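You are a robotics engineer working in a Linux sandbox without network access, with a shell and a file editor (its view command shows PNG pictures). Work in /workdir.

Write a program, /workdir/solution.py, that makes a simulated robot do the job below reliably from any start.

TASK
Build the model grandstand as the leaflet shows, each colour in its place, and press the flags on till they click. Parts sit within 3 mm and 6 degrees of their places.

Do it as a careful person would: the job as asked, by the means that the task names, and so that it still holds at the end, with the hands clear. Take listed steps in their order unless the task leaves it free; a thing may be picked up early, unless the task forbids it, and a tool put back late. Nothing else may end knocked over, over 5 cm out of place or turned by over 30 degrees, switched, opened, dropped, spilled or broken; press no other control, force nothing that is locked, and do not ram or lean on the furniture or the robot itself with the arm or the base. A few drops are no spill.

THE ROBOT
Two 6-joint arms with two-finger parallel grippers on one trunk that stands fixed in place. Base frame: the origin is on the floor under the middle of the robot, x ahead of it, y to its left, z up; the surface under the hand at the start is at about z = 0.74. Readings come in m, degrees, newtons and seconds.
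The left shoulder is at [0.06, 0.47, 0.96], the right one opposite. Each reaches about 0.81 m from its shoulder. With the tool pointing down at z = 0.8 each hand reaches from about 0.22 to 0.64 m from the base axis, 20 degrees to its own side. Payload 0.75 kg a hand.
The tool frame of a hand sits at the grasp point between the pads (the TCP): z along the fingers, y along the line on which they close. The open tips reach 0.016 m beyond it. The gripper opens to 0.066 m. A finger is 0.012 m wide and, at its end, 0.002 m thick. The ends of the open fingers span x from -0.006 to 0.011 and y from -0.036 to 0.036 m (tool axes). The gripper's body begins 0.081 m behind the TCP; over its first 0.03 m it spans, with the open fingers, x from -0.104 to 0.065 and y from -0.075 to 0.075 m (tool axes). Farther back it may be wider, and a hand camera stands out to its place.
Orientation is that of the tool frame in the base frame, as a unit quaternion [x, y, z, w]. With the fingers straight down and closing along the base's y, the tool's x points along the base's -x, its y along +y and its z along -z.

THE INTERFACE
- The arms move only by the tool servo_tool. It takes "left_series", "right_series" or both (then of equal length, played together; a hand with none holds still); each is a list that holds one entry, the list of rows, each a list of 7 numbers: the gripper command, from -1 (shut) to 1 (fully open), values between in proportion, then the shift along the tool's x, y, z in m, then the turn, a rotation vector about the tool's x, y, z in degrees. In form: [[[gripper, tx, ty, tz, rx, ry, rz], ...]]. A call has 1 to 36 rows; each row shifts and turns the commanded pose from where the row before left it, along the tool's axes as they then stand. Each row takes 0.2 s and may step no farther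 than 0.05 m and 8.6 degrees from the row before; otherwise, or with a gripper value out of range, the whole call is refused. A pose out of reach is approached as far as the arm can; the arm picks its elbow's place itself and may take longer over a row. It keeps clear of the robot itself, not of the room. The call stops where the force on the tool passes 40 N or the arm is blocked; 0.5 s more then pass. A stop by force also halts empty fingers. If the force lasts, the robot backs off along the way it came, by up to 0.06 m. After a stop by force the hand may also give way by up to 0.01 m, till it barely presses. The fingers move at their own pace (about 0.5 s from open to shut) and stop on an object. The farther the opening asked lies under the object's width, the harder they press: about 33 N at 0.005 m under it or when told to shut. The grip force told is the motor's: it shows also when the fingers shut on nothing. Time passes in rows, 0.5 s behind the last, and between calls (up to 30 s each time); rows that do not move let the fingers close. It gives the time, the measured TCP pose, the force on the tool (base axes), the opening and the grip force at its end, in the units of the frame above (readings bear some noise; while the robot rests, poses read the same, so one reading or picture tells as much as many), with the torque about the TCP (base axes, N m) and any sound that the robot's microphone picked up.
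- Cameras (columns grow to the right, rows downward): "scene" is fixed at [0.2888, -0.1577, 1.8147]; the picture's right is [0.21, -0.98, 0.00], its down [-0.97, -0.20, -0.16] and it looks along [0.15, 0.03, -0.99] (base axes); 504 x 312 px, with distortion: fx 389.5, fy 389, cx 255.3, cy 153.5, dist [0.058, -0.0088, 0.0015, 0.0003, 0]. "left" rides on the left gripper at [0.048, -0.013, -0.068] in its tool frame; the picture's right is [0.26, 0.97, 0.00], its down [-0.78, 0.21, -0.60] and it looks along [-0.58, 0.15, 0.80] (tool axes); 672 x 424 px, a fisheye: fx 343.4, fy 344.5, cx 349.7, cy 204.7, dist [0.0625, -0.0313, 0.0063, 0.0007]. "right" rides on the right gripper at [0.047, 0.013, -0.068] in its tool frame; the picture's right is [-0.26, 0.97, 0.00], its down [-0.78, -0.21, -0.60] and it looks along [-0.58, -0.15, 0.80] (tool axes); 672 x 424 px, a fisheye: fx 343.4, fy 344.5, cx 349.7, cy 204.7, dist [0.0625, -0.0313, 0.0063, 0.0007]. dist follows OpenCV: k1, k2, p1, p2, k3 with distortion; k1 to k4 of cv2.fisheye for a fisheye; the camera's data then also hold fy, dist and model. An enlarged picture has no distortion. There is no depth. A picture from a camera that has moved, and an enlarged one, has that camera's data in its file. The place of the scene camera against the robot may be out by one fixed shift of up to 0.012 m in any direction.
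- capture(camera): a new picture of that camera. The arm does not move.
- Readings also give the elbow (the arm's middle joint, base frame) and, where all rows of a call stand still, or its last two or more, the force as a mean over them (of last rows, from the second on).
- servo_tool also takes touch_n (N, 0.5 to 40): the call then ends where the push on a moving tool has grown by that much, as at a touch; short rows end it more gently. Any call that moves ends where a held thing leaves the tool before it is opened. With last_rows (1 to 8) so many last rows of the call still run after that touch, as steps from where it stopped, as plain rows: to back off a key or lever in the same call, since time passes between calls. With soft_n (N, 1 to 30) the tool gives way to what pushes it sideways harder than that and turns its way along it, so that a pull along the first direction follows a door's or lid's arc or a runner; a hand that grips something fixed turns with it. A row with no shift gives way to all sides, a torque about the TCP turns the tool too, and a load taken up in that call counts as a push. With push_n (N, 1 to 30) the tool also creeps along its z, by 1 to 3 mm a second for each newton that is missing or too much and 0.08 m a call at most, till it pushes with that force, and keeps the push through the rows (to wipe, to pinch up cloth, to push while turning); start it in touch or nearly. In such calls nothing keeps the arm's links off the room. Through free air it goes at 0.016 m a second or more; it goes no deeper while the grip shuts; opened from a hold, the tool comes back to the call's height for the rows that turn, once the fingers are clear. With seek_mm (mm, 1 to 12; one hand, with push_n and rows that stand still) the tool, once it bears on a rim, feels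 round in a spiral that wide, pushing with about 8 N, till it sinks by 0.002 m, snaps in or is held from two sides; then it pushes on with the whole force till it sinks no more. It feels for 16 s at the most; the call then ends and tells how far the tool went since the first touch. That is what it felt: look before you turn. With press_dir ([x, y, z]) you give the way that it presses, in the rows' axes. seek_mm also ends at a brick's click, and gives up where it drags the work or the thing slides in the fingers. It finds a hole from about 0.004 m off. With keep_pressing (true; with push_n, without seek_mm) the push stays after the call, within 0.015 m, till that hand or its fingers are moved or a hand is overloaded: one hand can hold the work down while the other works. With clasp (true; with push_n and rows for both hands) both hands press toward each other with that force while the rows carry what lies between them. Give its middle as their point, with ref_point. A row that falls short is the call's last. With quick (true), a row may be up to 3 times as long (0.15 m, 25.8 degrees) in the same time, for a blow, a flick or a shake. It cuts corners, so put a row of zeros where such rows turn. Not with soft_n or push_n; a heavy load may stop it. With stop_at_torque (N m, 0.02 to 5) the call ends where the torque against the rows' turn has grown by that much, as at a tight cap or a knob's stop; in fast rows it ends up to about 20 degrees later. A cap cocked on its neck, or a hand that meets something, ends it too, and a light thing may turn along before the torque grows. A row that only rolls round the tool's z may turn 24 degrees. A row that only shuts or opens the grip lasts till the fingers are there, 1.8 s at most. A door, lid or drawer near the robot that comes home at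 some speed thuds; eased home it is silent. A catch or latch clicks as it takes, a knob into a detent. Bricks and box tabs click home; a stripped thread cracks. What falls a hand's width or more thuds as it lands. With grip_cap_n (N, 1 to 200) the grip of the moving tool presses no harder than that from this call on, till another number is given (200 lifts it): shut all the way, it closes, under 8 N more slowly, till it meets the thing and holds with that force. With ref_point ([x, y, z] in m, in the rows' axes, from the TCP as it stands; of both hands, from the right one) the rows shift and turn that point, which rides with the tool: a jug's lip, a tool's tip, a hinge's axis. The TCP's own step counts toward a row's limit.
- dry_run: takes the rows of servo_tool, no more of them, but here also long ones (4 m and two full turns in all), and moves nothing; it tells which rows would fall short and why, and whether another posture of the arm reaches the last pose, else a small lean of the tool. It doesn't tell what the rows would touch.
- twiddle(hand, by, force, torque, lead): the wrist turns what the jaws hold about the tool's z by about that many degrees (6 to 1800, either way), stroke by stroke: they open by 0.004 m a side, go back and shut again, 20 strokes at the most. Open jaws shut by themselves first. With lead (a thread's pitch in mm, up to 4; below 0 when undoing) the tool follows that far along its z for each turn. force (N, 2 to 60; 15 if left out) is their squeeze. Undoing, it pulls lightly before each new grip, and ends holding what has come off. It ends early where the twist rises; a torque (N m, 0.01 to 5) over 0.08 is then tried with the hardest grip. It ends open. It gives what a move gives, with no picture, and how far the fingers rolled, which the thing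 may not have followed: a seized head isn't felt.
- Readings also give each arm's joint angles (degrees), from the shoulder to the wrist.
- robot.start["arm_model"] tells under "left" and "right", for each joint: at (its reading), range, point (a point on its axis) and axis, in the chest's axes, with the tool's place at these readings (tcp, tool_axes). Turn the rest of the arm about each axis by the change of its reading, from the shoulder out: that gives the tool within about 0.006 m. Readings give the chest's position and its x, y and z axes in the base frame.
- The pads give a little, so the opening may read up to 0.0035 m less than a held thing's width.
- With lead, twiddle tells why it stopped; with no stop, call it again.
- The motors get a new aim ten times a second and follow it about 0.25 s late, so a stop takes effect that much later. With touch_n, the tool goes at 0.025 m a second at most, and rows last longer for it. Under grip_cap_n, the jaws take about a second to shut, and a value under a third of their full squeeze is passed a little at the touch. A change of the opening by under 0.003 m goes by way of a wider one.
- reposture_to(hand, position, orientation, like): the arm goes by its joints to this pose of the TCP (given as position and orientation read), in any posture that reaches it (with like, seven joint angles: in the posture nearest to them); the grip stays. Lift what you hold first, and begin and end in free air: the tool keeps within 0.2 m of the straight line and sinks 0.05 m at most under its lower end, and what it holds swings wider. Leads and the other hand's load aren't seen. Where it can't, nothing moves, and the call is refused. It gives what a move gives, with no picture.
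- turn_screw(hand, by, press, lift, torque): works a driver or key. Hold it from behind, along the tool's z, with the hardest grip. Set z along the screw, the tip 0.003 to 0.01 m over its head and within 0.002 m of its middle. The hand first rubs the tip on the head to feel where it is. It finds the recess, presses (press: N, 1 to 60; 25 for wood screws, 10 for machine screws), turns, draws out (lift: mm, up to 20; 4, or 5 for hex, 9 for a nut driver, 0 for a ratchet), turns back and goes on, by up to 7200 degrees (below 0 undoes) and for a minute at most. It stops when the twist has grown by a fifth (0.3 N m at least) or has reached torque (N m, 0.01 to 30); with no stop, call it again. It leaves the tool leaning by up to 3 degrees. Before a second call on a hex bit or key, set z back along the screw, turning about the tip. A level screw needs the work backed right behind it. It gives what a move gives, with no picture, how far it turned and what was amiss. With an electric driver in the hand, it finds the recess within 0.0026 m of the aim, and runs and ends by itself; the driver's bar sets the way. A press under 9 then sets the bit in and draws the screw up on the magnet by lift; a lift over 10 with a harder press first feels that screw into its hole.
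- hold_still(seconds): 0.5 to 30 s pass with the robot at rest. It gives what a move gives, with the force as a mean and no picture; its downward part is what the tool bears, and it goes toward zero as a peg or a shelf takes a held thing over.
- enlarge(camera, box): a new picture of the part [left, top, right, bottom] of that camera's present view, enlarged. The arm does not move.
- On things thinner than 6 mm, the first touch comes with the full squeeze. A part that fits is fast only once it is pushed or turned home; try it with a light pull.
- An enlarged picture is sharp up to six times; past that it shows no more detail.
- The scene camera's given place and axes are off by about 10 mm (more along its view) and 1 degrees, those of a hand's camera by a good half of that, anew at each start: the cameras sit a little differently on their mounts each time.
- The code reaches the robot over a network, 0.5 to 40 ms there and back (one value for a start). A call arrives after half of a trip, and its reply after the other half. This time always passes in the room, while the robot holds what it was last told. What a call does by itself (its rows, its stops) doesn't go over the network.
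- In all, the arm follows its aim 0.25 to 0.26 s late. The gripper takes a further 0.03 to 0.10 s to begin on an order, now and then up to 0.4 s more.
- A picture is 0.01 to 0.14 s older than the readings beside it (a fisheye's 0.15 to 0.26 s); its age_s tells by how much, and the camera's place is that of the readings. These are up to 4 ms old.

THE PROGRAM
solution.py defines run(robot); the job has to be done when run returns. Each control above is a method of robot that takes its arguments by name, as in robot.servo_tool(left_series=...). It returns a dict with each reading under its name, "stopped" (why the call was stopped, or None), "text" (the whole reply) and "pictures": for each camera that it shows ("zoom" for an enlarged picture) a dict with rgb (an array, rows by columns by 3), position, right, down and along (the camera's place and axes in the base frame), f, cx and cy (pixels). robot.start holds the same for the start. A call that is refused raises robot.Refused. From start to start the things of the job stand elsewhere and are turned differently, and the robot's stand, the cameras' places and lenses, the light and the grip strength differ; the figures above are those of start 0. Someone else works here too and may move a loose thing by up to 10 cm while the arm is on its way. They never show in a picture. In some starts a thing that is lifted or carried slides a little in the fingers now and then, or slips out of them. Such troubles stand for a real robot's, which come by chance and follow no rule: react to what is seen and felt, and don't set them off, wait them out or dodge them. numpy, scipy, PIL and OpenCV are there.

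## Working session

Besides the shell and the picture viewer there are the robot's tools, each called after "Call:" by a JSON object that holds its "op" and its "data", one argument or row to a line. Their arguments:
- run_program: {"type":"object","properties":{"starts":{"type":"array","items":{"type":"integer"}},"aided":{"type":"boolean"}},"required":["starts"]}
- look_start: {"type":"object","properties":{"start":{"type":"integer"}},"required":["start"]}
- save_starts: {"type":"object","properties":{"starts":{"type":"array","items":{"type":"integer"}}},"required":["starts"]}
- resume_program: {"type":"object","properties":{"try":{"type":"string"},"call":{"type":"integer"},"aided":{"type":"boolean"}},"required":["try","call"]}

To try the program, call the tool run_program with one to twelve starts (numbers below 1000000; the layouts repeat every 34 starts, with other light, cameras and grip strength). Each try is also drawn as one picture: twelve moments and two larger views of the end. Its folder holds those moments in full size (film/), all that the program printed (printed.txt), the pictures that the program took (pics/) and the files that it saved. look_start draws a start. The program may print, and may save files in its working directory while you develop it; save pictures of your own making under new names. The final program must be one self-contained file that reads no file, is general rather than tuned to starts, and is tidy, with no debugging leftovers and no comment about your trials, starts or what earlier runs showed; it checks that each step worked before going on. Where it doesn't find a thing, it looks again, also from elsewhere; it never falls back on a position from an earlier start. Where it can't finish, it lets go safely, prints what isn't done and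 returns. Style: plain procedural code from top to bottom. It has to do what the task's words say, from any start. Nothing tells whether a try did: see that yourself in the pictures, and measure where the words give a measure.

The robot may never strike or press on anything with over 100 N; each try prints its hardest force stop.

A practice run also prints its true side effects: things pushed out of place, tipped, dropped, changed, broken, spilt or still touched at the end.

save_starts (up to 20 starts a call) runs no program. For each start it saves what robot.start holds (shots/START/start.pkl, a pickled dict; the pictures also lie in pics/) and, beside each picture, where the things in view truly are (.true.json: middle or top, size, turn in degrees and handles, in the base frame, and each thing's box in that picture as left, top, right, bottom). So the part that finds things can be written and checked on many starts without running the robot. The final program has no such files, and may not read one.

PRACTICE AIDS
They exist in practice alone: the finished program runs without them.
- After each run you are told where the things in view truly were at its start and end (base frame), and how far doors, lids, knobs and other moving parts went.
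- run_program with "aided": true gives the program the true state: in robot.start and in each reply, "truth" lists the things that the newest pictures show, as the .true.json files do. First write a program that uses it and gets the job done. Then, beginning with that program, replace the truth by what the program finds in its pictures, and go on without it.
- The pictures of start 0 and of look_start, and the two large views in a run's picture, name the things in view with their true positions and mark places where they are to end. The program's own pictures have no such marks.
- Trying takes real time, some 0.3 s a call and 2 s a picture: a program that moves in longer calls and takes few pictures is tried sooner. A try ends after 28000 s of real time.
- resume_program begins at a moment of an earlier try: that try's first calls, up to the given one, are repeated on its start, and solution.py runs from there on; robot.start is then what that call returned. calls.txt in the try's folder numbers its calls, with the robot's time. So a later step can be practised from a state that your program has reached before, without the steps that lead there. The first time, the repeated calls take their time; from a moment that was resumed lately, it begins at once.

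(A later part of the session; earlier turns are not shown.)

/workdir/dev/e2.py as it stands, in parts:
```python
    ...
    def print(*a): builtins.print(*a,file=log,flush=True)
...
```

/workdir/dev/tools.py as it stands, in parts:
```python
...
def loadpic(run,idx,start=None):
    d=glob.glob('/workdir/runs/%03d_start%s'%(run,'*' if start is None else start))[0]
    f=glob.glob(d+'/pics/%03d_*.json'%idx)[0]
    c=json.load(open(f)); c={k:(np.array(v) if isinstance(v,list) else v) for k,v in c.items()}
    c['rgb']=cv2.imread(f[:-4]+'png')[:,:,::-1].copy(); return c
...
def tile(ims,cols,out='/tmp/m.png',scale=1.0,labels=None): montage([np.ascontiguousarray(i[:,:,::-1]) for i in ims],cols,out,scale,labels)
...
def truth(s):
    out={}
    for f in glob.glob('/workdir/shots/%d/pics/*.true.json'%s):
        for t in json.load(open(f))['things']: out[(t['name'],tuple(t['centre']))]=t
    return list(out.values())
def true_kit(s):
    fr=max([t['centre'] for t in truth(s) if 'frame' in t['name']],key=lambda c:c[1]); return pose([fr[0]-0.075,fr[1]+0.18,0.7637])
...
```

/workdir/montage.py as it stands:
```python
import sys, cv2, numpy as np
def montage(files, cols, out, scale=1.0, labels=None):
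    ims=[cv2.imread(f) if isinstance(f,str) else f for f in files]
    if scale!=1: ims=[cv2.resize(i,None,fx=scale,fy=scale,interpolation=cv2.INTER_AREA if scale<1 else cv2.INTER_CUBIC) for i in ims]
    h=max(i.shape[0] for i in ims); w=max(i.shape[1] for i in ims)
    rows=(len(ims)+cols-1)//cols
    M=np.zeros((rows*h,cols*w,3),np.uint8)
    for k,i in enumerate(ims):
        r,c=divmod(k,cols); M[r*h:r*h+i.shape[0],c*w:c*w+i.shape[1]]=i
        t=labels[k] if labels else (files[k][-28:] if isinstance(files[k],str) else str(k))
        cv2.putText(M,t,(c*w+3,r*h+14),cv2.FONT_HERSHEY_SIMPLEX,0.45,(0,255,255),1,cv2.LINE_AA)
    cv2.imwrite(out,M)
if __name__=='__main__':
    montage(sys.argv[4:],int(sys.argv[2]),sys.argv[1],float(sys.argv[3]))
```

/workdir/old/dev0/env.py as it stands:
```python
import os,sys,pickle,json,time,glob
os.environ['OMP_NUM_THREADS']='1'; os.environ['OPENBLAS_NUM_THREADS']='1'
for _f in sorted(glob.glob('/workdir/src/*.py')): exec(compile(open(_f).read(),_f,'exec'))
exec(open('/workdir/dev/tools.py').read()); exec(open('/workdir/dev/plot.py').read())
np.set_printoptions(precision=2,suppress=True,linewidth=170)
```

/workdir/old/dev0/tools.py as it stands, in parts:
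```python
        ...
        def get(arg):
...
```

```bash
cd /workdir && cat src/e_world.py; cat dev/env.py dev/tools.py
```

```text
# ---------------------------------------------------------------- what is believed about the world
# Every thing has a pose in its parent's frame. One Kalman filter holds the errors of all these poses and of the arms.

WOBBLE = spread(1.8, 0.45)
SNUG = spread(0.2, 0.5)


def add_thing(world, parent, local, cov, **fields):
    first = len(world["cov"])
    world["cov"] = block_diag(world["cov"], cov)
    thing = dict(parent=parent, local=local, slot=slice(first, first + len(cov)), gain=np.eye(6), **fields)
    world["things"].append(thing)
    return thing


def place(thing):
    return thing["local"] if thing["parent"] is None else place(thing["parent"]) @ thing["local"]


def levers(world, thing):
    """The twist of a thing, in the robot's frame, per unit of each error."""
    H = np.zeros((6, len(world["cov"])))
    while thing is not None:
        H[:, thing["slot"]] = adjoint(place(thing)) @ thing["gain"]
        thing = thing["parent"]
    return H


def relative(world, thing, other):
    """The twist of a thing against another, in its own frame, per unit of each error."""
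    return adjoint(inv(place(thing))) @ (levers(world, thing) - levers(world, other))


def loosen(world, thing, cov):
    world["cov"][thing["slot"], thing["slot"]] += cov


def assume(world, thing, parent, local, cov):
    """Gives a thing a new pose and forgets the old one."""
    thing.update(parent=parent, local=local)
    world["cov"][thing["slot"]] = world["cov"][:, thing["slot"]] = 0
    loosen(world, thing, cov)


def attach(world, thing, parent):
    """From now on the thing moves with another parent."""
    F = np.eye(len(world["cov"]))
    F[thing["slot"]] = relative(world, thing, parent)
    world["cov"] = F @ world["cov"] @ F.T
    thing.update(local=inv(place(parent)) @ place(thing), parent=parent)


def spread_about(frame, shift_mm, turn_deg):
    """The covariance of a thing's twist, from standard deviations in a frame that has a pose in the thing's."""
    return adjoint(frame) @ spread(shift_mm, turn_deg) @ adjoint(frame).T


def locate(arm):
    """Sets the arm's pose, and how it depends on the arm's errors, from the joint readings."""
    arm["local"] = true_tool(arm, arm["errors"])
    steps = [inv(arm["local"]) @ true_tool(arm, arm["errors"] + step) for step in np.eye(13) * 1e-5]
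    arm["gain"] = np.array([twist_of(step) for step in steps]).T / 1e-5


def note(world, arm, reply):
    """Takes in a reply. What the arm's errors don't explain about the hand's pose fades as it moves on."""
    before, hand = arm["local"], arm["hand"]
    arm["reading"] = tool_reading(reply, arm["name"])
    arm["joints"], arm["width"] = joints_for(arm, arm["reading"])[0], reply[arm["name"] + "_width"]
    locate(arm)
    step = inv(before) @ arm["local"]
    kept = np.exp(-norm(step[:3, 3]) / 0.25 - norm(turn_of(step)) / 60 - 0.002)
    hand["local"] = from_twist(kept * twist_of(hand["local"]))
    world["cov"][hand["slot"]] *= kept
    world["cov"][:, hand["slot"]] *= kept
    loosen(world, hand, (1 - kept ** 2) * WOBBLE)


def add_arm(world, start, name):
    cov = np.diag(np.r_[[0.005] * 3, 1.0, 1.5, 1.5, 2.5, 2.5, 4, [0.7] * 4] ** 2)
    arm = add_thing(world, None, tool_reading(start, name), cov, errors=np.zeros(13), trim=np.zeros(6), grip=1.0,
                    held=None, **arm_build(start, name))
    arm["mount"] = inv(tool_reading(start, name)) @ camera_reading(start["pictures"][name])
    arm["hand"] = add_thing(world, arm, np.eye(4), WOBBLE)
    arm["camera"] = add_thing(world, arm["hand"], arm["mount"], spread((4, 4, 8), 0.6), white=np.zeros(2))
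    note(world, arm, start)
    arm["command"] = forward(arm, arm["joints"] + droop(arm, arm["joints"]))[0]
    return arm


def add_parts(world):
    """The parts in the leaflet's order, each with its place, and with its stand where it has one."""
    kit, parts = world["kit"], []

    def add(name, shape, paint, support, goal, stand=None):
        local = pose(np.r_[stand or (0, 0), MAT] * MM)
        parts.append(add_thing(world, kit, local, spread((0.3, 0.3, 0.3), 1.0), name=name, shape=shape, paint=paint,
                               support=support, goal=pose(np.array(goal) * MM), known=bool(stand), built=False))
        return parts[-1]

    frame, figure, post, flag = frame_shape(), figure_shape(), post_shape(), flag_shape()
    for y, stand, name in zip(SLOTS[::-1], FRAME_STANDS, ("left", "middle", "right")):
        add(name + " frame", frame, "wood", kit, (0, y, -FRAME_SINK), stand)
    pegs = (-40, 40, -20)
    rows = [add(paint + " row", row_shape(pegs[k]), paint, kit, (26 * k - 26, 0, 28 + 17 * k - FRAME_SINK))
            for k, paint in enumerate(("red", "white", "blue"))]
    for row, peg, paint in zip(rows, pegs, ("yellow", "green", "orange")):
        add(paint + " figure", figure, paint, row, (0, peg, 8.8))
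    add("wall", panel_shape(97, 100, WALL_SINK), "teal", kit, (53, 0, -WALL_SINK), WALL_STAND)
    for paint, y, stand in zip(("yellow", "green"), (51, -51), BOARD_STANDS):
        add(paint + " board", panel_shape(46, 32, BOARD_SINK), paint, kit, (-53, y, -BOARD_SINK), stand)
    for corner, stand, name in zip(CORNERS, POST_STANDS, ("back left", "front left", "back right", "front right")):
        add(name + " post", post, "white", kit, (*corner, -POST_SINK), stand)
    roof = add("roof", roof_shape(), "red", kit, (0, 0, 112 - POST_SINK))
    for y, name in ((81, "left"), (-81, "right")):
        add(name + " flag", flag, "white", roof, (0, y, 4))
    return parts


def make_world(robot):
    world = dict(robot=robot, cov=np.zeros((0, 0)), things=[], room=room_solids(),
                 trunk=box((-150, 168), (-560, 560), (600, 890)), link=box((-38, 38), (-38, 38), (-30, 330)))
    world["arms"] = [add_arm(world, robot.start, name) for name in ("left", "right")]
    world["kit"] = add_thing(world, None, pose((0, 0, 0.74 - TABLE * MM)), np.zeros((6, 6)),
                             name="kit", shape=kit_shape(), known=False)
    world["parts"] = add_parts(world)
    return world


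def other_arm(world, arm):
    return world["arms"][arm is world["arms"][0]]


def gripper_solids(T, width, margin=0.0):
    return [placed(piece, T @ pose((0, side * width / 2, 0)), margin) for piece, side, _ in gripper()]


def arm_solids(world, arm, T, margin=0.0):
    """The gripper and the two links of an arm whose tool has the pose T."""
    _, elbow, wrist, axes = forward(arm, joints_for(arm, T)[0])
    solids = gripper_solids(T, arm["width"], margin)
    for a, b in ((arm["shoulder"], elbow), (elbow, wrist)):
        z = unit(b - a)
        solids.append(placed(world["link"], poses(np.c_[np.cross(axes[0], z), axes[0], z], a), margin))
    return solids


def obstacles(world, *without):
    """All that is known to stand around, the arms apart."""
    solids = [world["trunk"]]
    if world["kit"]["known"]:
        solids += [placed(s, place(world["kit"])) for s in world["room"]]
        for thing in [world["kit"]] + world["parts"]:
            if thing["known"] and not any(thing is other for other in without):
                T = place(thing)
                solids += [placed(s, T) for s in thing["shape"]["bulk"]]
    return solids


# ---------------------------------------------------------------- looking

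def take_picture(world, arm, point=None, half=None):
    """A picture by the arm's camera: whole, or enlarged to about `half` on all sides of a point."""
    if point is None:
        pic = world["robot"].capture(camera=arm["name"])["pictures"][arm["name"]]
    else:
        whole, P = world["robot"].start["pictures"][arm["name"]], moved(inv(place(arm["camera"])), point)
        size = np.array(whole["rgb"].shape[1::-1])
        half = np.clip(half / norm(P) * whole["f"], 45, size[1] / 2 - 1)
        middle = np.clip(to_pixels(whole, P), half, size - half)
        frame = [int(v) for v in np.r_[middle - half, middle + half]]
        pic = world["robot"].enlarge(camera=arm["name"], box=frame)["pictures"]["zoom"]
    return dict(pic, camera=arm["camera"], turn=inv(arm["reading"] @ arm["mount"]) @ camera_reading(pic))


def view_of(world, pic, thing):
    """The picture, its camera's pose, and what may hide the thing in it."""
    blockers = obstacles(world, thing)
    for arm in world["arms"]:
        if pic["camera"] is arm["camera"]:
            blockers += gripper_solids(place(arm["hand"]), arm["width"], 0.7 * MM)[:8]
        else:
            blockers += arm_solids(world, arm, place(arm["hand"]), 1.5 * MM)
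    return pic, place(pic["camera"]) @ pic["turn"], blockers


def match(world, thing, pic):
    """Fits the thing to the picture, within what is believed about its pose and the camera's."""
    H = relative(world, thing, pic["camera"])
    prior = H @ world["cov"] @ H.T + spread(0.04, 0.02)
    view = view_of(world, pic, thing)
    result = fit(view, thing["shape"], place(thing), prior)
    return dict(result, H=H, prior=prior, seen=inv(place(pic["camera"])) @ result["pose"])


def learn(world, thing, camera, result):
    """The Kalman update by a fit."""
    gain = world["cov"] @ result["H"].T @ np.linalg.inv(result["prior"])
    for _ in range(2):
        change = gain @ twist_of(inv(place(thing)) @ place(camera) @ result["seen"])
        for other in world["things"]:
            if "errors" in other:
                other["errors"] = other["errors"] + change[other["slot"]]
                locate(other)
            else:
                other["local"] = other["local"] @ from_twist(change[other["slot"]])
    cov = world["cov"] - gain @ (result["prior"] - result["cov"]) @ gain.T
    world["cov"] = (cov + cov.T) / 2


def observe(world, thing, pic, doubt=None, doubted=None):
    """Measures a thing in a picture. If it fits badly, it is tried with more doubt about its pose, or about
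    another thing's. Gives how well it fits, from 0 to 1, or None where too little of it shows."""
    result = match(world, thing, pic)
    if result["count"] < 30:
        return None
    if doubt is not None and (result["score"] < 0.6 or result["strain"] > 25):
        cov = world["cov"].copy()
        loosen(world, doubted or thing, doubt)
        again = match(world, thing, pic)
        if again["count"] >= 30 and again["score"] - 0.003 * again["strain"] > max(0.4, result["score"] - 0.003 * result["strain"] + 0.04):
            result = again
        else:
            world["cov"] = cov
    if result["score"] > 0.4:
        learn(world, thing, pic["camera"], result)
    return result["score"]


def observe_kit(world, pic):
    return observe(world, world["kit"], pic, spread(5, 1.2), pic["camera"]["parent"])


def observe_fingers(world, arm, pic):
    """Finds the camera's place on the hand from the outline of the open fingers."""
    hand, camera = arm["hand"], arm["camera"]
    H = relative(world, hand, camera)
    prior = H @ world["cov"] @ H.T + spread((0.7, 0.2, 0.7), 0.2)
    result = fit((pic, place(camera) @ pic["turn"], []), finger_tips(arm["width"]), place(hand), prior)
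    if result["score"] > 0.5:
        learn(world, hand, camera, dict(result, H=H, prior=prior, seen=inv(place(camera)) @ result["pose"]))
    return result["score"] > 0.5
import os,sys,pickle,json,time,glob,types
os.environ['OMP_NUM_THREADS']='1'; os.environ['OPENBLAS_NUM_THREADS']='1'
for _f in sorted(glob.glob('/workdir/src/*.py')): exec(compile(open(_f).read(),_f,'exec'))
exec(open('/workdir/dev/tools.py').read())
np.set_printoptions(precision=2,suppress=True,linewidth=170)
sys.path.insert(0,'/workdir')
from montage import montage
def loadpic(run,idx,start=None):
    d=glob.glob('/workdir/runs/%03d_start%s'%(run,'*' if start is None else start))[0]
    f=glob.glob(d+'/pics/%03d_*.json'%idx)[0]
    c=json.load(open(f)); c={k:(np.array(v) if isinstance(v,list) else v) for k,v in c.items()}
    c['rgb']=cv2.imread(f[:-4]+'png')[:,:,::-1].copy(); return c
def save(img,out='/tmp/m.png'): cv2.imwrite(out,np.ascontiguousarray(img[:,:,::-1]))
def tile(ims,cols,out='/tmp/m.png',scale=1.0,labels=None): montage([np.ascontiguousarray(i[:,:,::-1]) for i in ims],cols,out,scale,labels)
def draw(img,view,model,T,col=(255,0,255),sc=1,most=1500):
    ids,c=visible_edges(view,model,T,most)
    if len(ids):
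        for u,v in outline(view,model,T,ids,c)['uv']: cv2.circle(img,(int(((u+.5)*sc-.5)*16),int(((v+.5)*sc-.5)*16)),10,col,-1,cv2.LINE_AA,4)
    return img
def big(pic,sc=1,gam=1):
    im=cv2.resize(pic['rgb'],None,fx=sc,fy=sc,interpolation=cv2.INTER_CUBIC)
    return im if gam==1 else (255*(im/255.)**gam).astype(np.uint8)
def rundata(run,start='*'): return pickle.load(open(glob.glob('/workdir/runs/%03d_start%s'%(run,start))[0]+'/data.pkl','rb'))
def tw(T): return twist_of(T)*np.r_[[1000]*3,[57.3]*3]
def truth(s):
    out={}
    for f in glob.glob('/workdir/shots/%d/pics/*.true.json'%s):
        for t in json.load(open(f))['things']: out[(t['name'],tuple(t['centre']))]=t
    return list(out.values())
def true_kit(s):
    fr=max([t['centre'] for t in truth(s) if 'frame' in t['name']],key=lambda c:c[1]); return pose([fr[0]-0.075,fr[1]+0.18,0.7637])
def fake_world(s):
    return make_world(types.SimpleNamespace(start=pickle.load(open('/workdir/shots/%d/start.pkl'%s,'rb'))))
```

```bash
cd /workdir && cat dev/x_move.py; cat dev/e8.py; cat dev/cols.py; cat dev/pp.py; ls runs/007_start0/pics | head -50; cat runs/007_start0/calls.txt | head -40
```

```text
import pickle,time
BAND=np.array([0.16,0.82,0.28,0.14,0.14,0.12])
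LOG=[]; PICS={}
def note(arm,reply):
    n=arm['name']; arm['reading']=tool_reading(reply,n); arm['width']=reply[n+'_width']; arm['reply']=reply
def send(arm,commands,still=1,**options):
    rows=[]
    for T in commands:
        D=inv(arm['cmd'])@T; rows.append([float(arm['grip']),*map(float,D[:3,3]),*map(float,turn_of(D))]); arm['cmd']=T
    rows+=[[float(arm['grip']),0,0,0,0,0,0]]*still
    while rows:
        reply=arm['robot'].servo_tool(**{arm['name']+'_series':[rows[:36]]},**options); rows=rows[36:]; note(arm,reply)
        if reply['stopped']: print('STOP',reply['stopped']); arm['cmd']=arm['reading']; break
    return reply
def line(A,B,step=0.035,turn=7):
    w=turn_of(inv(A)@B); n=int(max(1,np.ceil(norm(B[:3,3]-A[:3,3])/step),np.ceil(norm(w)/turn)))
    return [pose((B[:3,3]-A[:3,3])*(i+1)/n)@A@pose(turn=w*(i+1)/n) for i in range(n)]
def tool(arm): return true_tool(arm,arm['reading'])
def go(arm,T,step=0.035,still=1,tag='',**o):
    q0=joints_for(arm,arm['reading'])[0]; q=reading_for(arm,T); e=q-q0
    way=np.where(np.abs(e)>[0.03,0.05,0.05,0.08,0.08,0.1],np.sign(e),0)
    c=q+arm['droop']+BAND*way
    send(arm,line(arm['cmd'],forward(arm,c)[0],step),still,**o)
    q1=joints_for(arm,arm['reading'])[0]
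    if not arm['reply']['stopped'] and np.abs(q1-q).max()<1.5: arm['droop']=arm['droop']+np.where(way!=0,0.6*(q-q1),0)
    err=(tool(arm)[:3,3]-T[:3,3])*1000
    LOG.append(dict(tag=tag,arm=arm['name'],q0=q0,q=q,c=c,q1=q1,err=err,F=arm['reply'][arm['name']+'_ft_force'],t=arm['reply']['t']))
    return err
def settle(arm,T,tol=0.5,n=6,tag='s'):
    for i in range(n):
        e=go(arm,T,still=0,tag=tag+str(i))
        if norm(e[:2])<tol and abs(e[2])<2*tol: break
    return e
def grip(arm,mm,**o):
    arm['grip']=float(np.clip(mm/33-1,-1,1)); send(arm,[],1,**o); return arm['width']*1000
def look(arm,name=None,box=None):
    pic=arm['robot'].capture(camera=arm['name'])['pictures'][arm['name']] if box is None else arm['robot'].enlarge(camera=arm['name'],box=box)['pictures']['zoom']
    pic['reading']=camera_reading(pic)@inv(arm['mount']); pic['width']=arm['width']; pic['arm']=arm['name']
    if box is None: arm['pic']=pic
    if name: PICS[name]=dict(pic,camera=true_camera(arm,pic['reading']),tool=true_tool(arm,pic['reading']))
    return pic
def zoom(arm,P,half_mm,name):
    C=true_camera(arm,arm['reading']); p=moved(inv(C),P); u,v=to_pixels(arm['pic'],p); h=max(30,min(200,half_mm*MM/norm(p)*343))
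    u=np.clip(u,h,672-h); v=np.clip(v,h,424-h)
    return look(arm,name,[int(u-h),int(v-h),int(u+h),int(v+h)])
def blockers(arm): return [(fingers(round(arm['width']*1000)),inv(true_mount(arm)),1*MM)]
def measure(arm,pic,model,pred,noise,bl,extra=spread(1,0.3)):
    T,H=linearised(arm,pred); views=[(pic,np.eye(4),bl)]
    r=fit(views,model,T,H@arm['cov']@H.T+extra)
    if r['score']>0.5:
        r2=refine(views,model,r['pose'],spread(20,5),reaches=(2,2)); learn(arm,pred,r2['pose'],r2['cov']+noise)
    return r['score']
def aim(yaw=0,tilt=0): return pose(turn=(0,0,yaw))@pose(turn=(0,180-tilt,0))
PLATE=plate_model()
def sight(arm,B,name=None):
    pic=look(arm,name); return measure(arm,pic,PLATE,lambda e:inv(true_camera(arm,pic['reading'],e))@B,spread(0.3,0.1),blockers(arm))
def setup(robot):
    A={n:make_arm(robot.start,n) for n in ('left','right')}
    for a in A.values(): a['robot']=robot; note(a,robot.start); a['cmd']=a['reading']; a['droop']=np.array([0,-0.5,0,0.3*a['side']*0,-0.1,0])
    return A
def calibrate(arm,B):
    s=arm['side']; out=[]
    for k,(d,yaw,tilt) in enumerate([((-0.03,-0.08*s,0.2),0,15),((-0.03,-0.07*s,0.13),30*s,15),((0,-0.08*s,0.14),90*s,20),((-0.06,-0.1*s,0.12),-30*s,5),((-0.08,-0.05*s,0.1),20*s,40)]):
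        T=pose(B[:3,3]+d)@aim(yaw,tilt)
        while joints_for(arm,T)[1]<8: T=pose(0.01*unit(arm['shoulder']-T[:3,3])*(1,1,0))@T
        go(arm,T,still=3)
        if k==0:
            pic=look(arm); out.append(measure(arm,pic,finger_tips(arm['width']*1000),lambda e:inv(true_mount(arm,e)),spread((0.7,0.2,0.7),0.2),[]))
        out.append(sight(arm,B,'cal_%s%d'%(arm['name'],k)))
    print(arm['name'],np.round(out,2))
def finish(): pickle.dump((LOG,{k:{a:b for a,b in p.items() if a not in('smooth','edge maps','tint maps')} for k,p in PICS.items()}),open('data.pkl','wb'))
def run(robot):
    A=setup(robot); L,R=A['left'],A['right']; out=open('log.txt','w')
    def dry(arm,path,tag):
        rows=[];c=arm['cmd']
        for T in path:
            D=inv(c)@T; rows.append([float(arm['grip']),*map(float,D[:3,3]),*map(float,turn_of(D))]); c=T
        try: r=robot.dry_run(**{arm['name']+'_series':[rows]}); print(tag,r['text'],file=out)
        except robot.Refused as e: print(tag,'REFUSED',e,file=out)
    go(R,pose([0.35,-0.35,1.05])@aim()); go(L,pose([0.33,0.15,0.95])@aim())
    for yaw in (0,-90):
      for z in (0.70,0.76,0.82):
        dry(L,[pose([0.33,0.15,0.95])@aim(yaw),pose([0.33,0.15,z])@aim(yaw)]+[pose([x,0.15,z])@aim(yaw) for x in np.arange(0.30,0.13,-0.005)],'torso yaw %d z %.2f'%(yaw,z))
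    def ap(d,c):
        z=unit(d); y=unit(c-z*(z@c)); T=np.eye(4); T[:3,:3]=np.c_[np.cross(y,z),y,z]; return T
    P=np.array([0.40,0,1.0])
    TR=pose(P)@ap([0,1,-1],np.array([-1.,0,0])); print('R',joints_for(R,TR),file=out)
    go(L,pose([0.33,0.25,1.0])@aim()); grip(R,12); grip(L,25); go(R,TR); settle(R,TR)
    for nm,d,c in (('90',[0,-1,-1],[1.,0,0]),('90x',[0,-1,-1],[0,1.,0]),('60',[0,-0.27,-1],[1.,0,0])):
        TL=pose(P)@ap(d,np.array(c)); print('L',joints_for(L,TL),file=out)
        dry(L,[TL@pose((0,0,-s)) for s in np.arange(0.14,-0.03,-0.005)],'hands '+nm)
    TL=pose(P)@ap([0,-1,-1],np.array([1.,0,0]))
    for s in (0.12,0.08,0.05,0.035):
        e=go(L,TL@pose((0,0,-s)),still=2); print(s,e,L['reply']['text'][:300],file=out)
    look(L,'l'); look(R,'r'); finish()
exec(open('/workdir/dev/env.py').read())
def truth(s):
    out={}
    for f in glob.glob('/workdir/shots/%d/pics/*.true.json'%s):
        for t in json.load(open(f))['things']: out[(t['name'],tuple(t['centre']))]=t
    return list(out.values())
def kit(s):
    fr=max([t['centre'] for t in truth(s) if 'frame' in t['name']],key=lambda c:c[1]); return pose([fr[0]-0.07,fr[1]+0.18,0.762])
if __name__=='__main__':
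  M=plate_model(); R=[]
  for s in range(20):
    st=pickle.load(open('shots/%d/start.pkl'%s,'rb')); B=kit(s)
    tr=json.load(open(glob.glob('shots/%d/pics/*scene*.true.json'%s)[0]))['things']
    for h in('left','right'):
        a=make_arm(st,h); pic=st['pictures'][h]; C=camera_reading(pic)
        r=fit([(pic,np.eye(4),[])],finger_tips(66),inv(a['mount']),carried_spread(spread((3,3,7),0.5),a['mount'])); bl=[(fingers(66),C@r['pose'],2*MM)]
        r=fit([(pic,C,bl)],M,B,spread((14,14,8),(2,2,3.5)))
        if r['score']<0.55 or r['count']<100: print('nofit',s,h,round(r['score'],2),r['count']); continue
        X=B@inv(r['pose']); C2=X@C
        def col(P):
            P=np.atleast_2d(P); uv=to_pixels(pic,moved(inv(C2),P)); T=X@bl[0][1]
            ok=in_picture(pic,uv,5)&~shaded(fingers(66),moved(inv(T),C2[:3,3]),moved(inv(T),P),3*MM)
            return np.median(sample(smooth(pic),uv[ok][None])[0],0) if ok.sum() else None
        g=lambda xs,ys,z:moved(B,np.array([(x,y,z) for x in xs for y in ys])*MM)
        d=dict(s=s,h=h,base=col(g((-30,0,30),(-100,-60,-20,20,60,100),0)),mat=col(g((-170,-140,-110,85,100),(-130,-90,-40,0,40,90,140),-16)),table=col(g((-100,-50,0,50,100,150),(-470,-500,460,500),-22)))
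        rows=[t for t in tr if 'row' in t['name']]
        if len(rows)==3:
            for n,t in zip(('red','white','blue'),rows): d[n]=col(moved(pose(t['centre'],(0,0,t['yaw']+90)),np.array([(-3,y,1) for y in(-60,-50,-30,-15,15,30,50,60)])*MM))
        if s not in(4,9,15): d['roof']=col(g((20,90),(200,240,320,360),-11))
        if h=='right': d['wall']=col(g((-27,),(-350,-320,-290,-260),40))
        R.append(d)
  pickle.dump(R,open('/tmp/cols.pkl','wb'))
  for k in('base','mat','table','red','white','blue','roof','wall'):
    V=[(d[k],d['base']) for d in R if d.get(k) is not None and d['base'] is not None]
    f=lambda c:np.log(c[:,[0,2]]/c[:,1:2]); c=np.array([v[0] for v in V]); b=np.array([v[1] for v in V])
    print(k,len(V),np.median(c,0),'raw',np.percentile(f(c),[5,50,95],axis=0).T.ravel(),'rel',np.percentile(f(c)-f(b),[5,50,95],axis=0).T.ravel(),'v',np.percentile(c.max(1)/b.max(1),[5,50,95]),np.percentile(c.max(1),[5,95]))
import pickle,glob,sys,numpy as np,cv2,re
sys.path.insert(0,"/workdir")
from montage import montage
# pp.py run[:start] cols scale rot regex
r=sys.argv[1].split(':'); d=glob.glob('/workdir/runs/%03d_start%s'%(int(r[0]),r[1] if len(r)>1 else '*'))[0]
LOG,P=pickle.load(open(d+'/data.pkl','rb'))
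ks=[k for k in P if re.fullmatch(sys.argv[5],k)]
ims=[np.ascontiguousarray((P[k]['rgb'][::-1,::-1] if int(sys.argv[4]) else P[k]['rgb'])[:,:,::-1]) for k in ks]
montage(ims,int(sys.argv[2]),'/tmp/m.png',float(sys.argv[3]),ks)
000_left.json
000_left.png
000_right.json
000_right.png
000_scene.json
000_scene.png
004_right.json
004_right.png
005_zoom.json
005_zoom.png
007_right.json
007_right.png
009_right.json
009_right.png
010_zoom.json
010_zoom.png
013_right.json
013_right.png
015_left.json
015_left.png
1 3.5 s servo_tool
2 5.7 s servo_tool
3 5.7 s capture
4 5.7 s enlarge
5 7.8 s servo_tool
6 7.9 s capture
7 10.6 s servo_tool
8 10.6 s capture
9 10.6 s enlarge
10 11.8 s servo_tool
11 11.8 s capture
12 14.3 s servo_tool
13 14.3 s capture
```

View /workdir/start0/pics/000_scene.png

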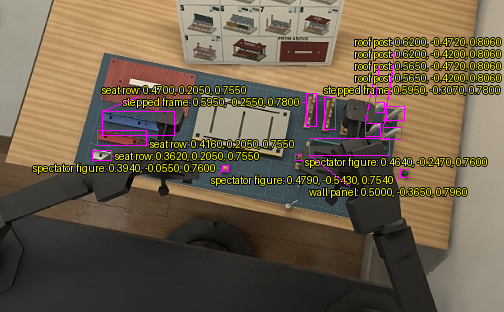

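```bash
cd /workdir && cat > /tmp/a.py <<'E'
exec(open('/workdir/dev/env.py').read())
ims=[];lab=[]
for s in (0,4):
    for i in (4,7,9,13,15):
        p=loadpic(7,i,s); ims.append(p['rgb'][::-1,::-1]); lab.append('%d %d %s'%(s,i,np.round(p['position'],2)))
tile(ims,3,scale=0.9,labels=lab)
for s in range(20):
    print(s,[(t['name'][:6],np.round((np.array(t['centre'])-true_kit(s)[:3,3])*1000).astype(int).tolist(),round(t.get('yaw',0))) for t in truth(s) if not any(k in t['name'] for k in('frame','post','wall','board'))])
print(json.dumps(truth(0)[0]))
E
python /tmp/a.py
```

```text
0 [('seat r', [-104, 280, -9], -90), ('specta', [-126, 20, -4], 94), ('seat r', [-158, 280, -9], -90), ('specta', [-41, -468, -10], 61), ('seat r', [-50, 280, -9], -90), ('specta', [-56, -172, -4], -173)]
1 [('seat r', [-104, 280, -9], -90), ('specta', [31, -516, -10], 69), ('seat r', [-158, 280, -9], -90), ('specta', [-138, 43, -4], 131), ('seat r', [-50, 280, -9], -90), ('specta', [-132, 76, -4], 94)]
2 [('seat r', [-104, 280, -9], -90), ('specta', [-91, -90, -4], 93), ('seat r', [-170, 178, -9], 105), ('specta', [-93, 24, -4], -168), ('seat r', [-50, 280, -9], -90), ('specta', [185, -235, -10], -15)]
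3 [('seat r', [-120, 305, -9], 85), ('specta', [6, -487, -10], 177), ('seat r', [-202, 327, -11], 89), ('specta', [-118, -150, -4], 158), ('seat r', [-50, 280, -9], -90), ('specta', [-186, -332, -4], -29)]
4 [('seat r', [-105, 340, -9], -83), ('specta', [-216, -347, -15], 98), ('seat r', [-197, 219, -9], 84), ('seat r', [-46, 246, -9], 88), ('specta', [-168, 46, -4], 43), ('grands', [58, 280, -5], -90)]
5 [('seat r', [-103, 185, -9], 93), ('specta', [-56, -238, -4], 53), ('seat r', [-158, 280, -9], -90), ('specta', [-185, 66, -4], 140), ('seat r', [-50, 280, -9], -90), ('specta', [-186, -17, -4], 26)]
6 [('seat r', [-104, 280, -9], -90), ('specta', [-175, -166, -4], -132), ('seat r', [-158, 280, -9], -90), ('specta', [-19, -523, -10], 38), ('seat r', [-51, 323, -9], 88), ('specta', [-115, -99, -4], -103)]
7 [('seat r', [-104, 280, -9], -90), ('specta', [73, -334, -4], -3), ('seat r', [-169, 321, -9], -85), ('specta', [-189, -31, -4], 43), ('seat r', [-50, 280, -9], -90), ('specta', [-205, -232, -7], -82)]
8 [('seat r', [-104, 280, -9], -90), ('specta', [-183, -442, -10], -6), ('seat r', [-186, 167, -9], -76), ('specta', [-127, -312, -4], -118), ('seat r', [-50, 280, -9], -90), ('specta', [-31, -472, -10], 10)]
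9 [('seat r', [-104, 280, -9], -90), ('specta', [-9, -487, -10], -64), ('seat r', [-170, 183, -9], 92), ('specta', [-181, -422, -4], -10), ('seat r', [-50, 280, -9], -90), ('specta', [-144, -350, -4], 13)]
10 [('seat r', [-104, 280, -9], -90), ('specta', [-160, -455, -15], 162), ('seat r', [-167, 197, -9], 79), ('specta', [13, -489, -10], 64), ('seat r', [-50, 280, -9], -90), ('specta', [-175, -42, -4], -180)]
11 [('seat r', [-116, 349, -9], -89), ('specta', [164, -342, -17], 92), ('seat r', [-158, 280, -9], -90), ('specta', [-125, -418, -4], -102), ('seat r', [-50, 280, -9], -90), ('specta', [-183, 86, -4], 18)]
12 [('seat r', [-106, 353, -9], 95), ('specta', [-51, -470, -10], 92), ('seat r', [-158, 280, -9], -90), ('specta', [-121, 46, -4], -7), ('seat r', [-48, 314, -9], -86), ('specta', [-194, -96, -4], -50)]
13 [('seat r', [-104, 280, -9], -90), ('specta', [-187, -262, -4], 33), ('seat r', [-173, 20, -9], -89), ('specta', [-117, -116, -4], -72), ('seat r', [-50, 280, -9], -90), ('specta', [156, -329, -17], 116)]
14 [('seat r', [-103, 247, -9], -87), ('specta', [-213, -214, -10], -69), ('seat r', [-158, 280, -9], -90), ('specta', [-178, -494, -10], 115), ('seat r', [-50, 280, -9], -90), ('specta', [145, -381, -7], 124)]
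15 [('seat r', [-104, 280, -9], -90), ('specta', [-183, -487, -10], -164), ('seat r', [-177, 110, -9], -90), ('specta', [-214, -62, -10], 51), ('seat r', [-32, 262, -9], 89), ('grands', [133, 308, -5], -172)]
16 [('seat r', [-139, 65, -9], -87), ('specta', [164, -221, -10], -153), ('seat r', [-158, 325, -9], -76), ('specta', [19, -518, -10], -164), ('seat r', [-50, 280, -9], -90), ('specta', [-184, -291, -4], -111)]
17 [('seat r', [-134, 169, -9], 79), ('specta', [-144, 19, -4], 124), ('seat r', [-202, 242, -10], -93), ('specta', [-114, -137, -4], 34), ('seat r', [-46, 349, -9], 91), ('specta', [-40, -467, -10], -14)]
18 [('seat r', [-104, 280, -9], -90), ('specta', [-125, -156, -4], -17), ('seat r', [-162, 302, -9], 81), ('specta', [-89, -499, -10], 43), ('seat r', [-56, 334, -9], 91), ('specta', [-189, 45, -4], -65)]
19 [('seat r', [-104, 280, -9], -90), ('specta', [-152, -82, -4], 85), ('seat r', [-196, 356, -9], -98), ('specta', [-176, -330, -4], 126), ('seat r', [-50, 280, -9], -90), ('specta', [-92, 19, -4], 52)]
{"name": "stepped frame", "centre": [0.595, -0.255, 0.78], "size": [0.006, 0.078, 0.069], "yaw": -90.0, "tilt": 0, "foot_top_z": [0.746, 0.815], "box": [47, 236, 76, 264]}
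```

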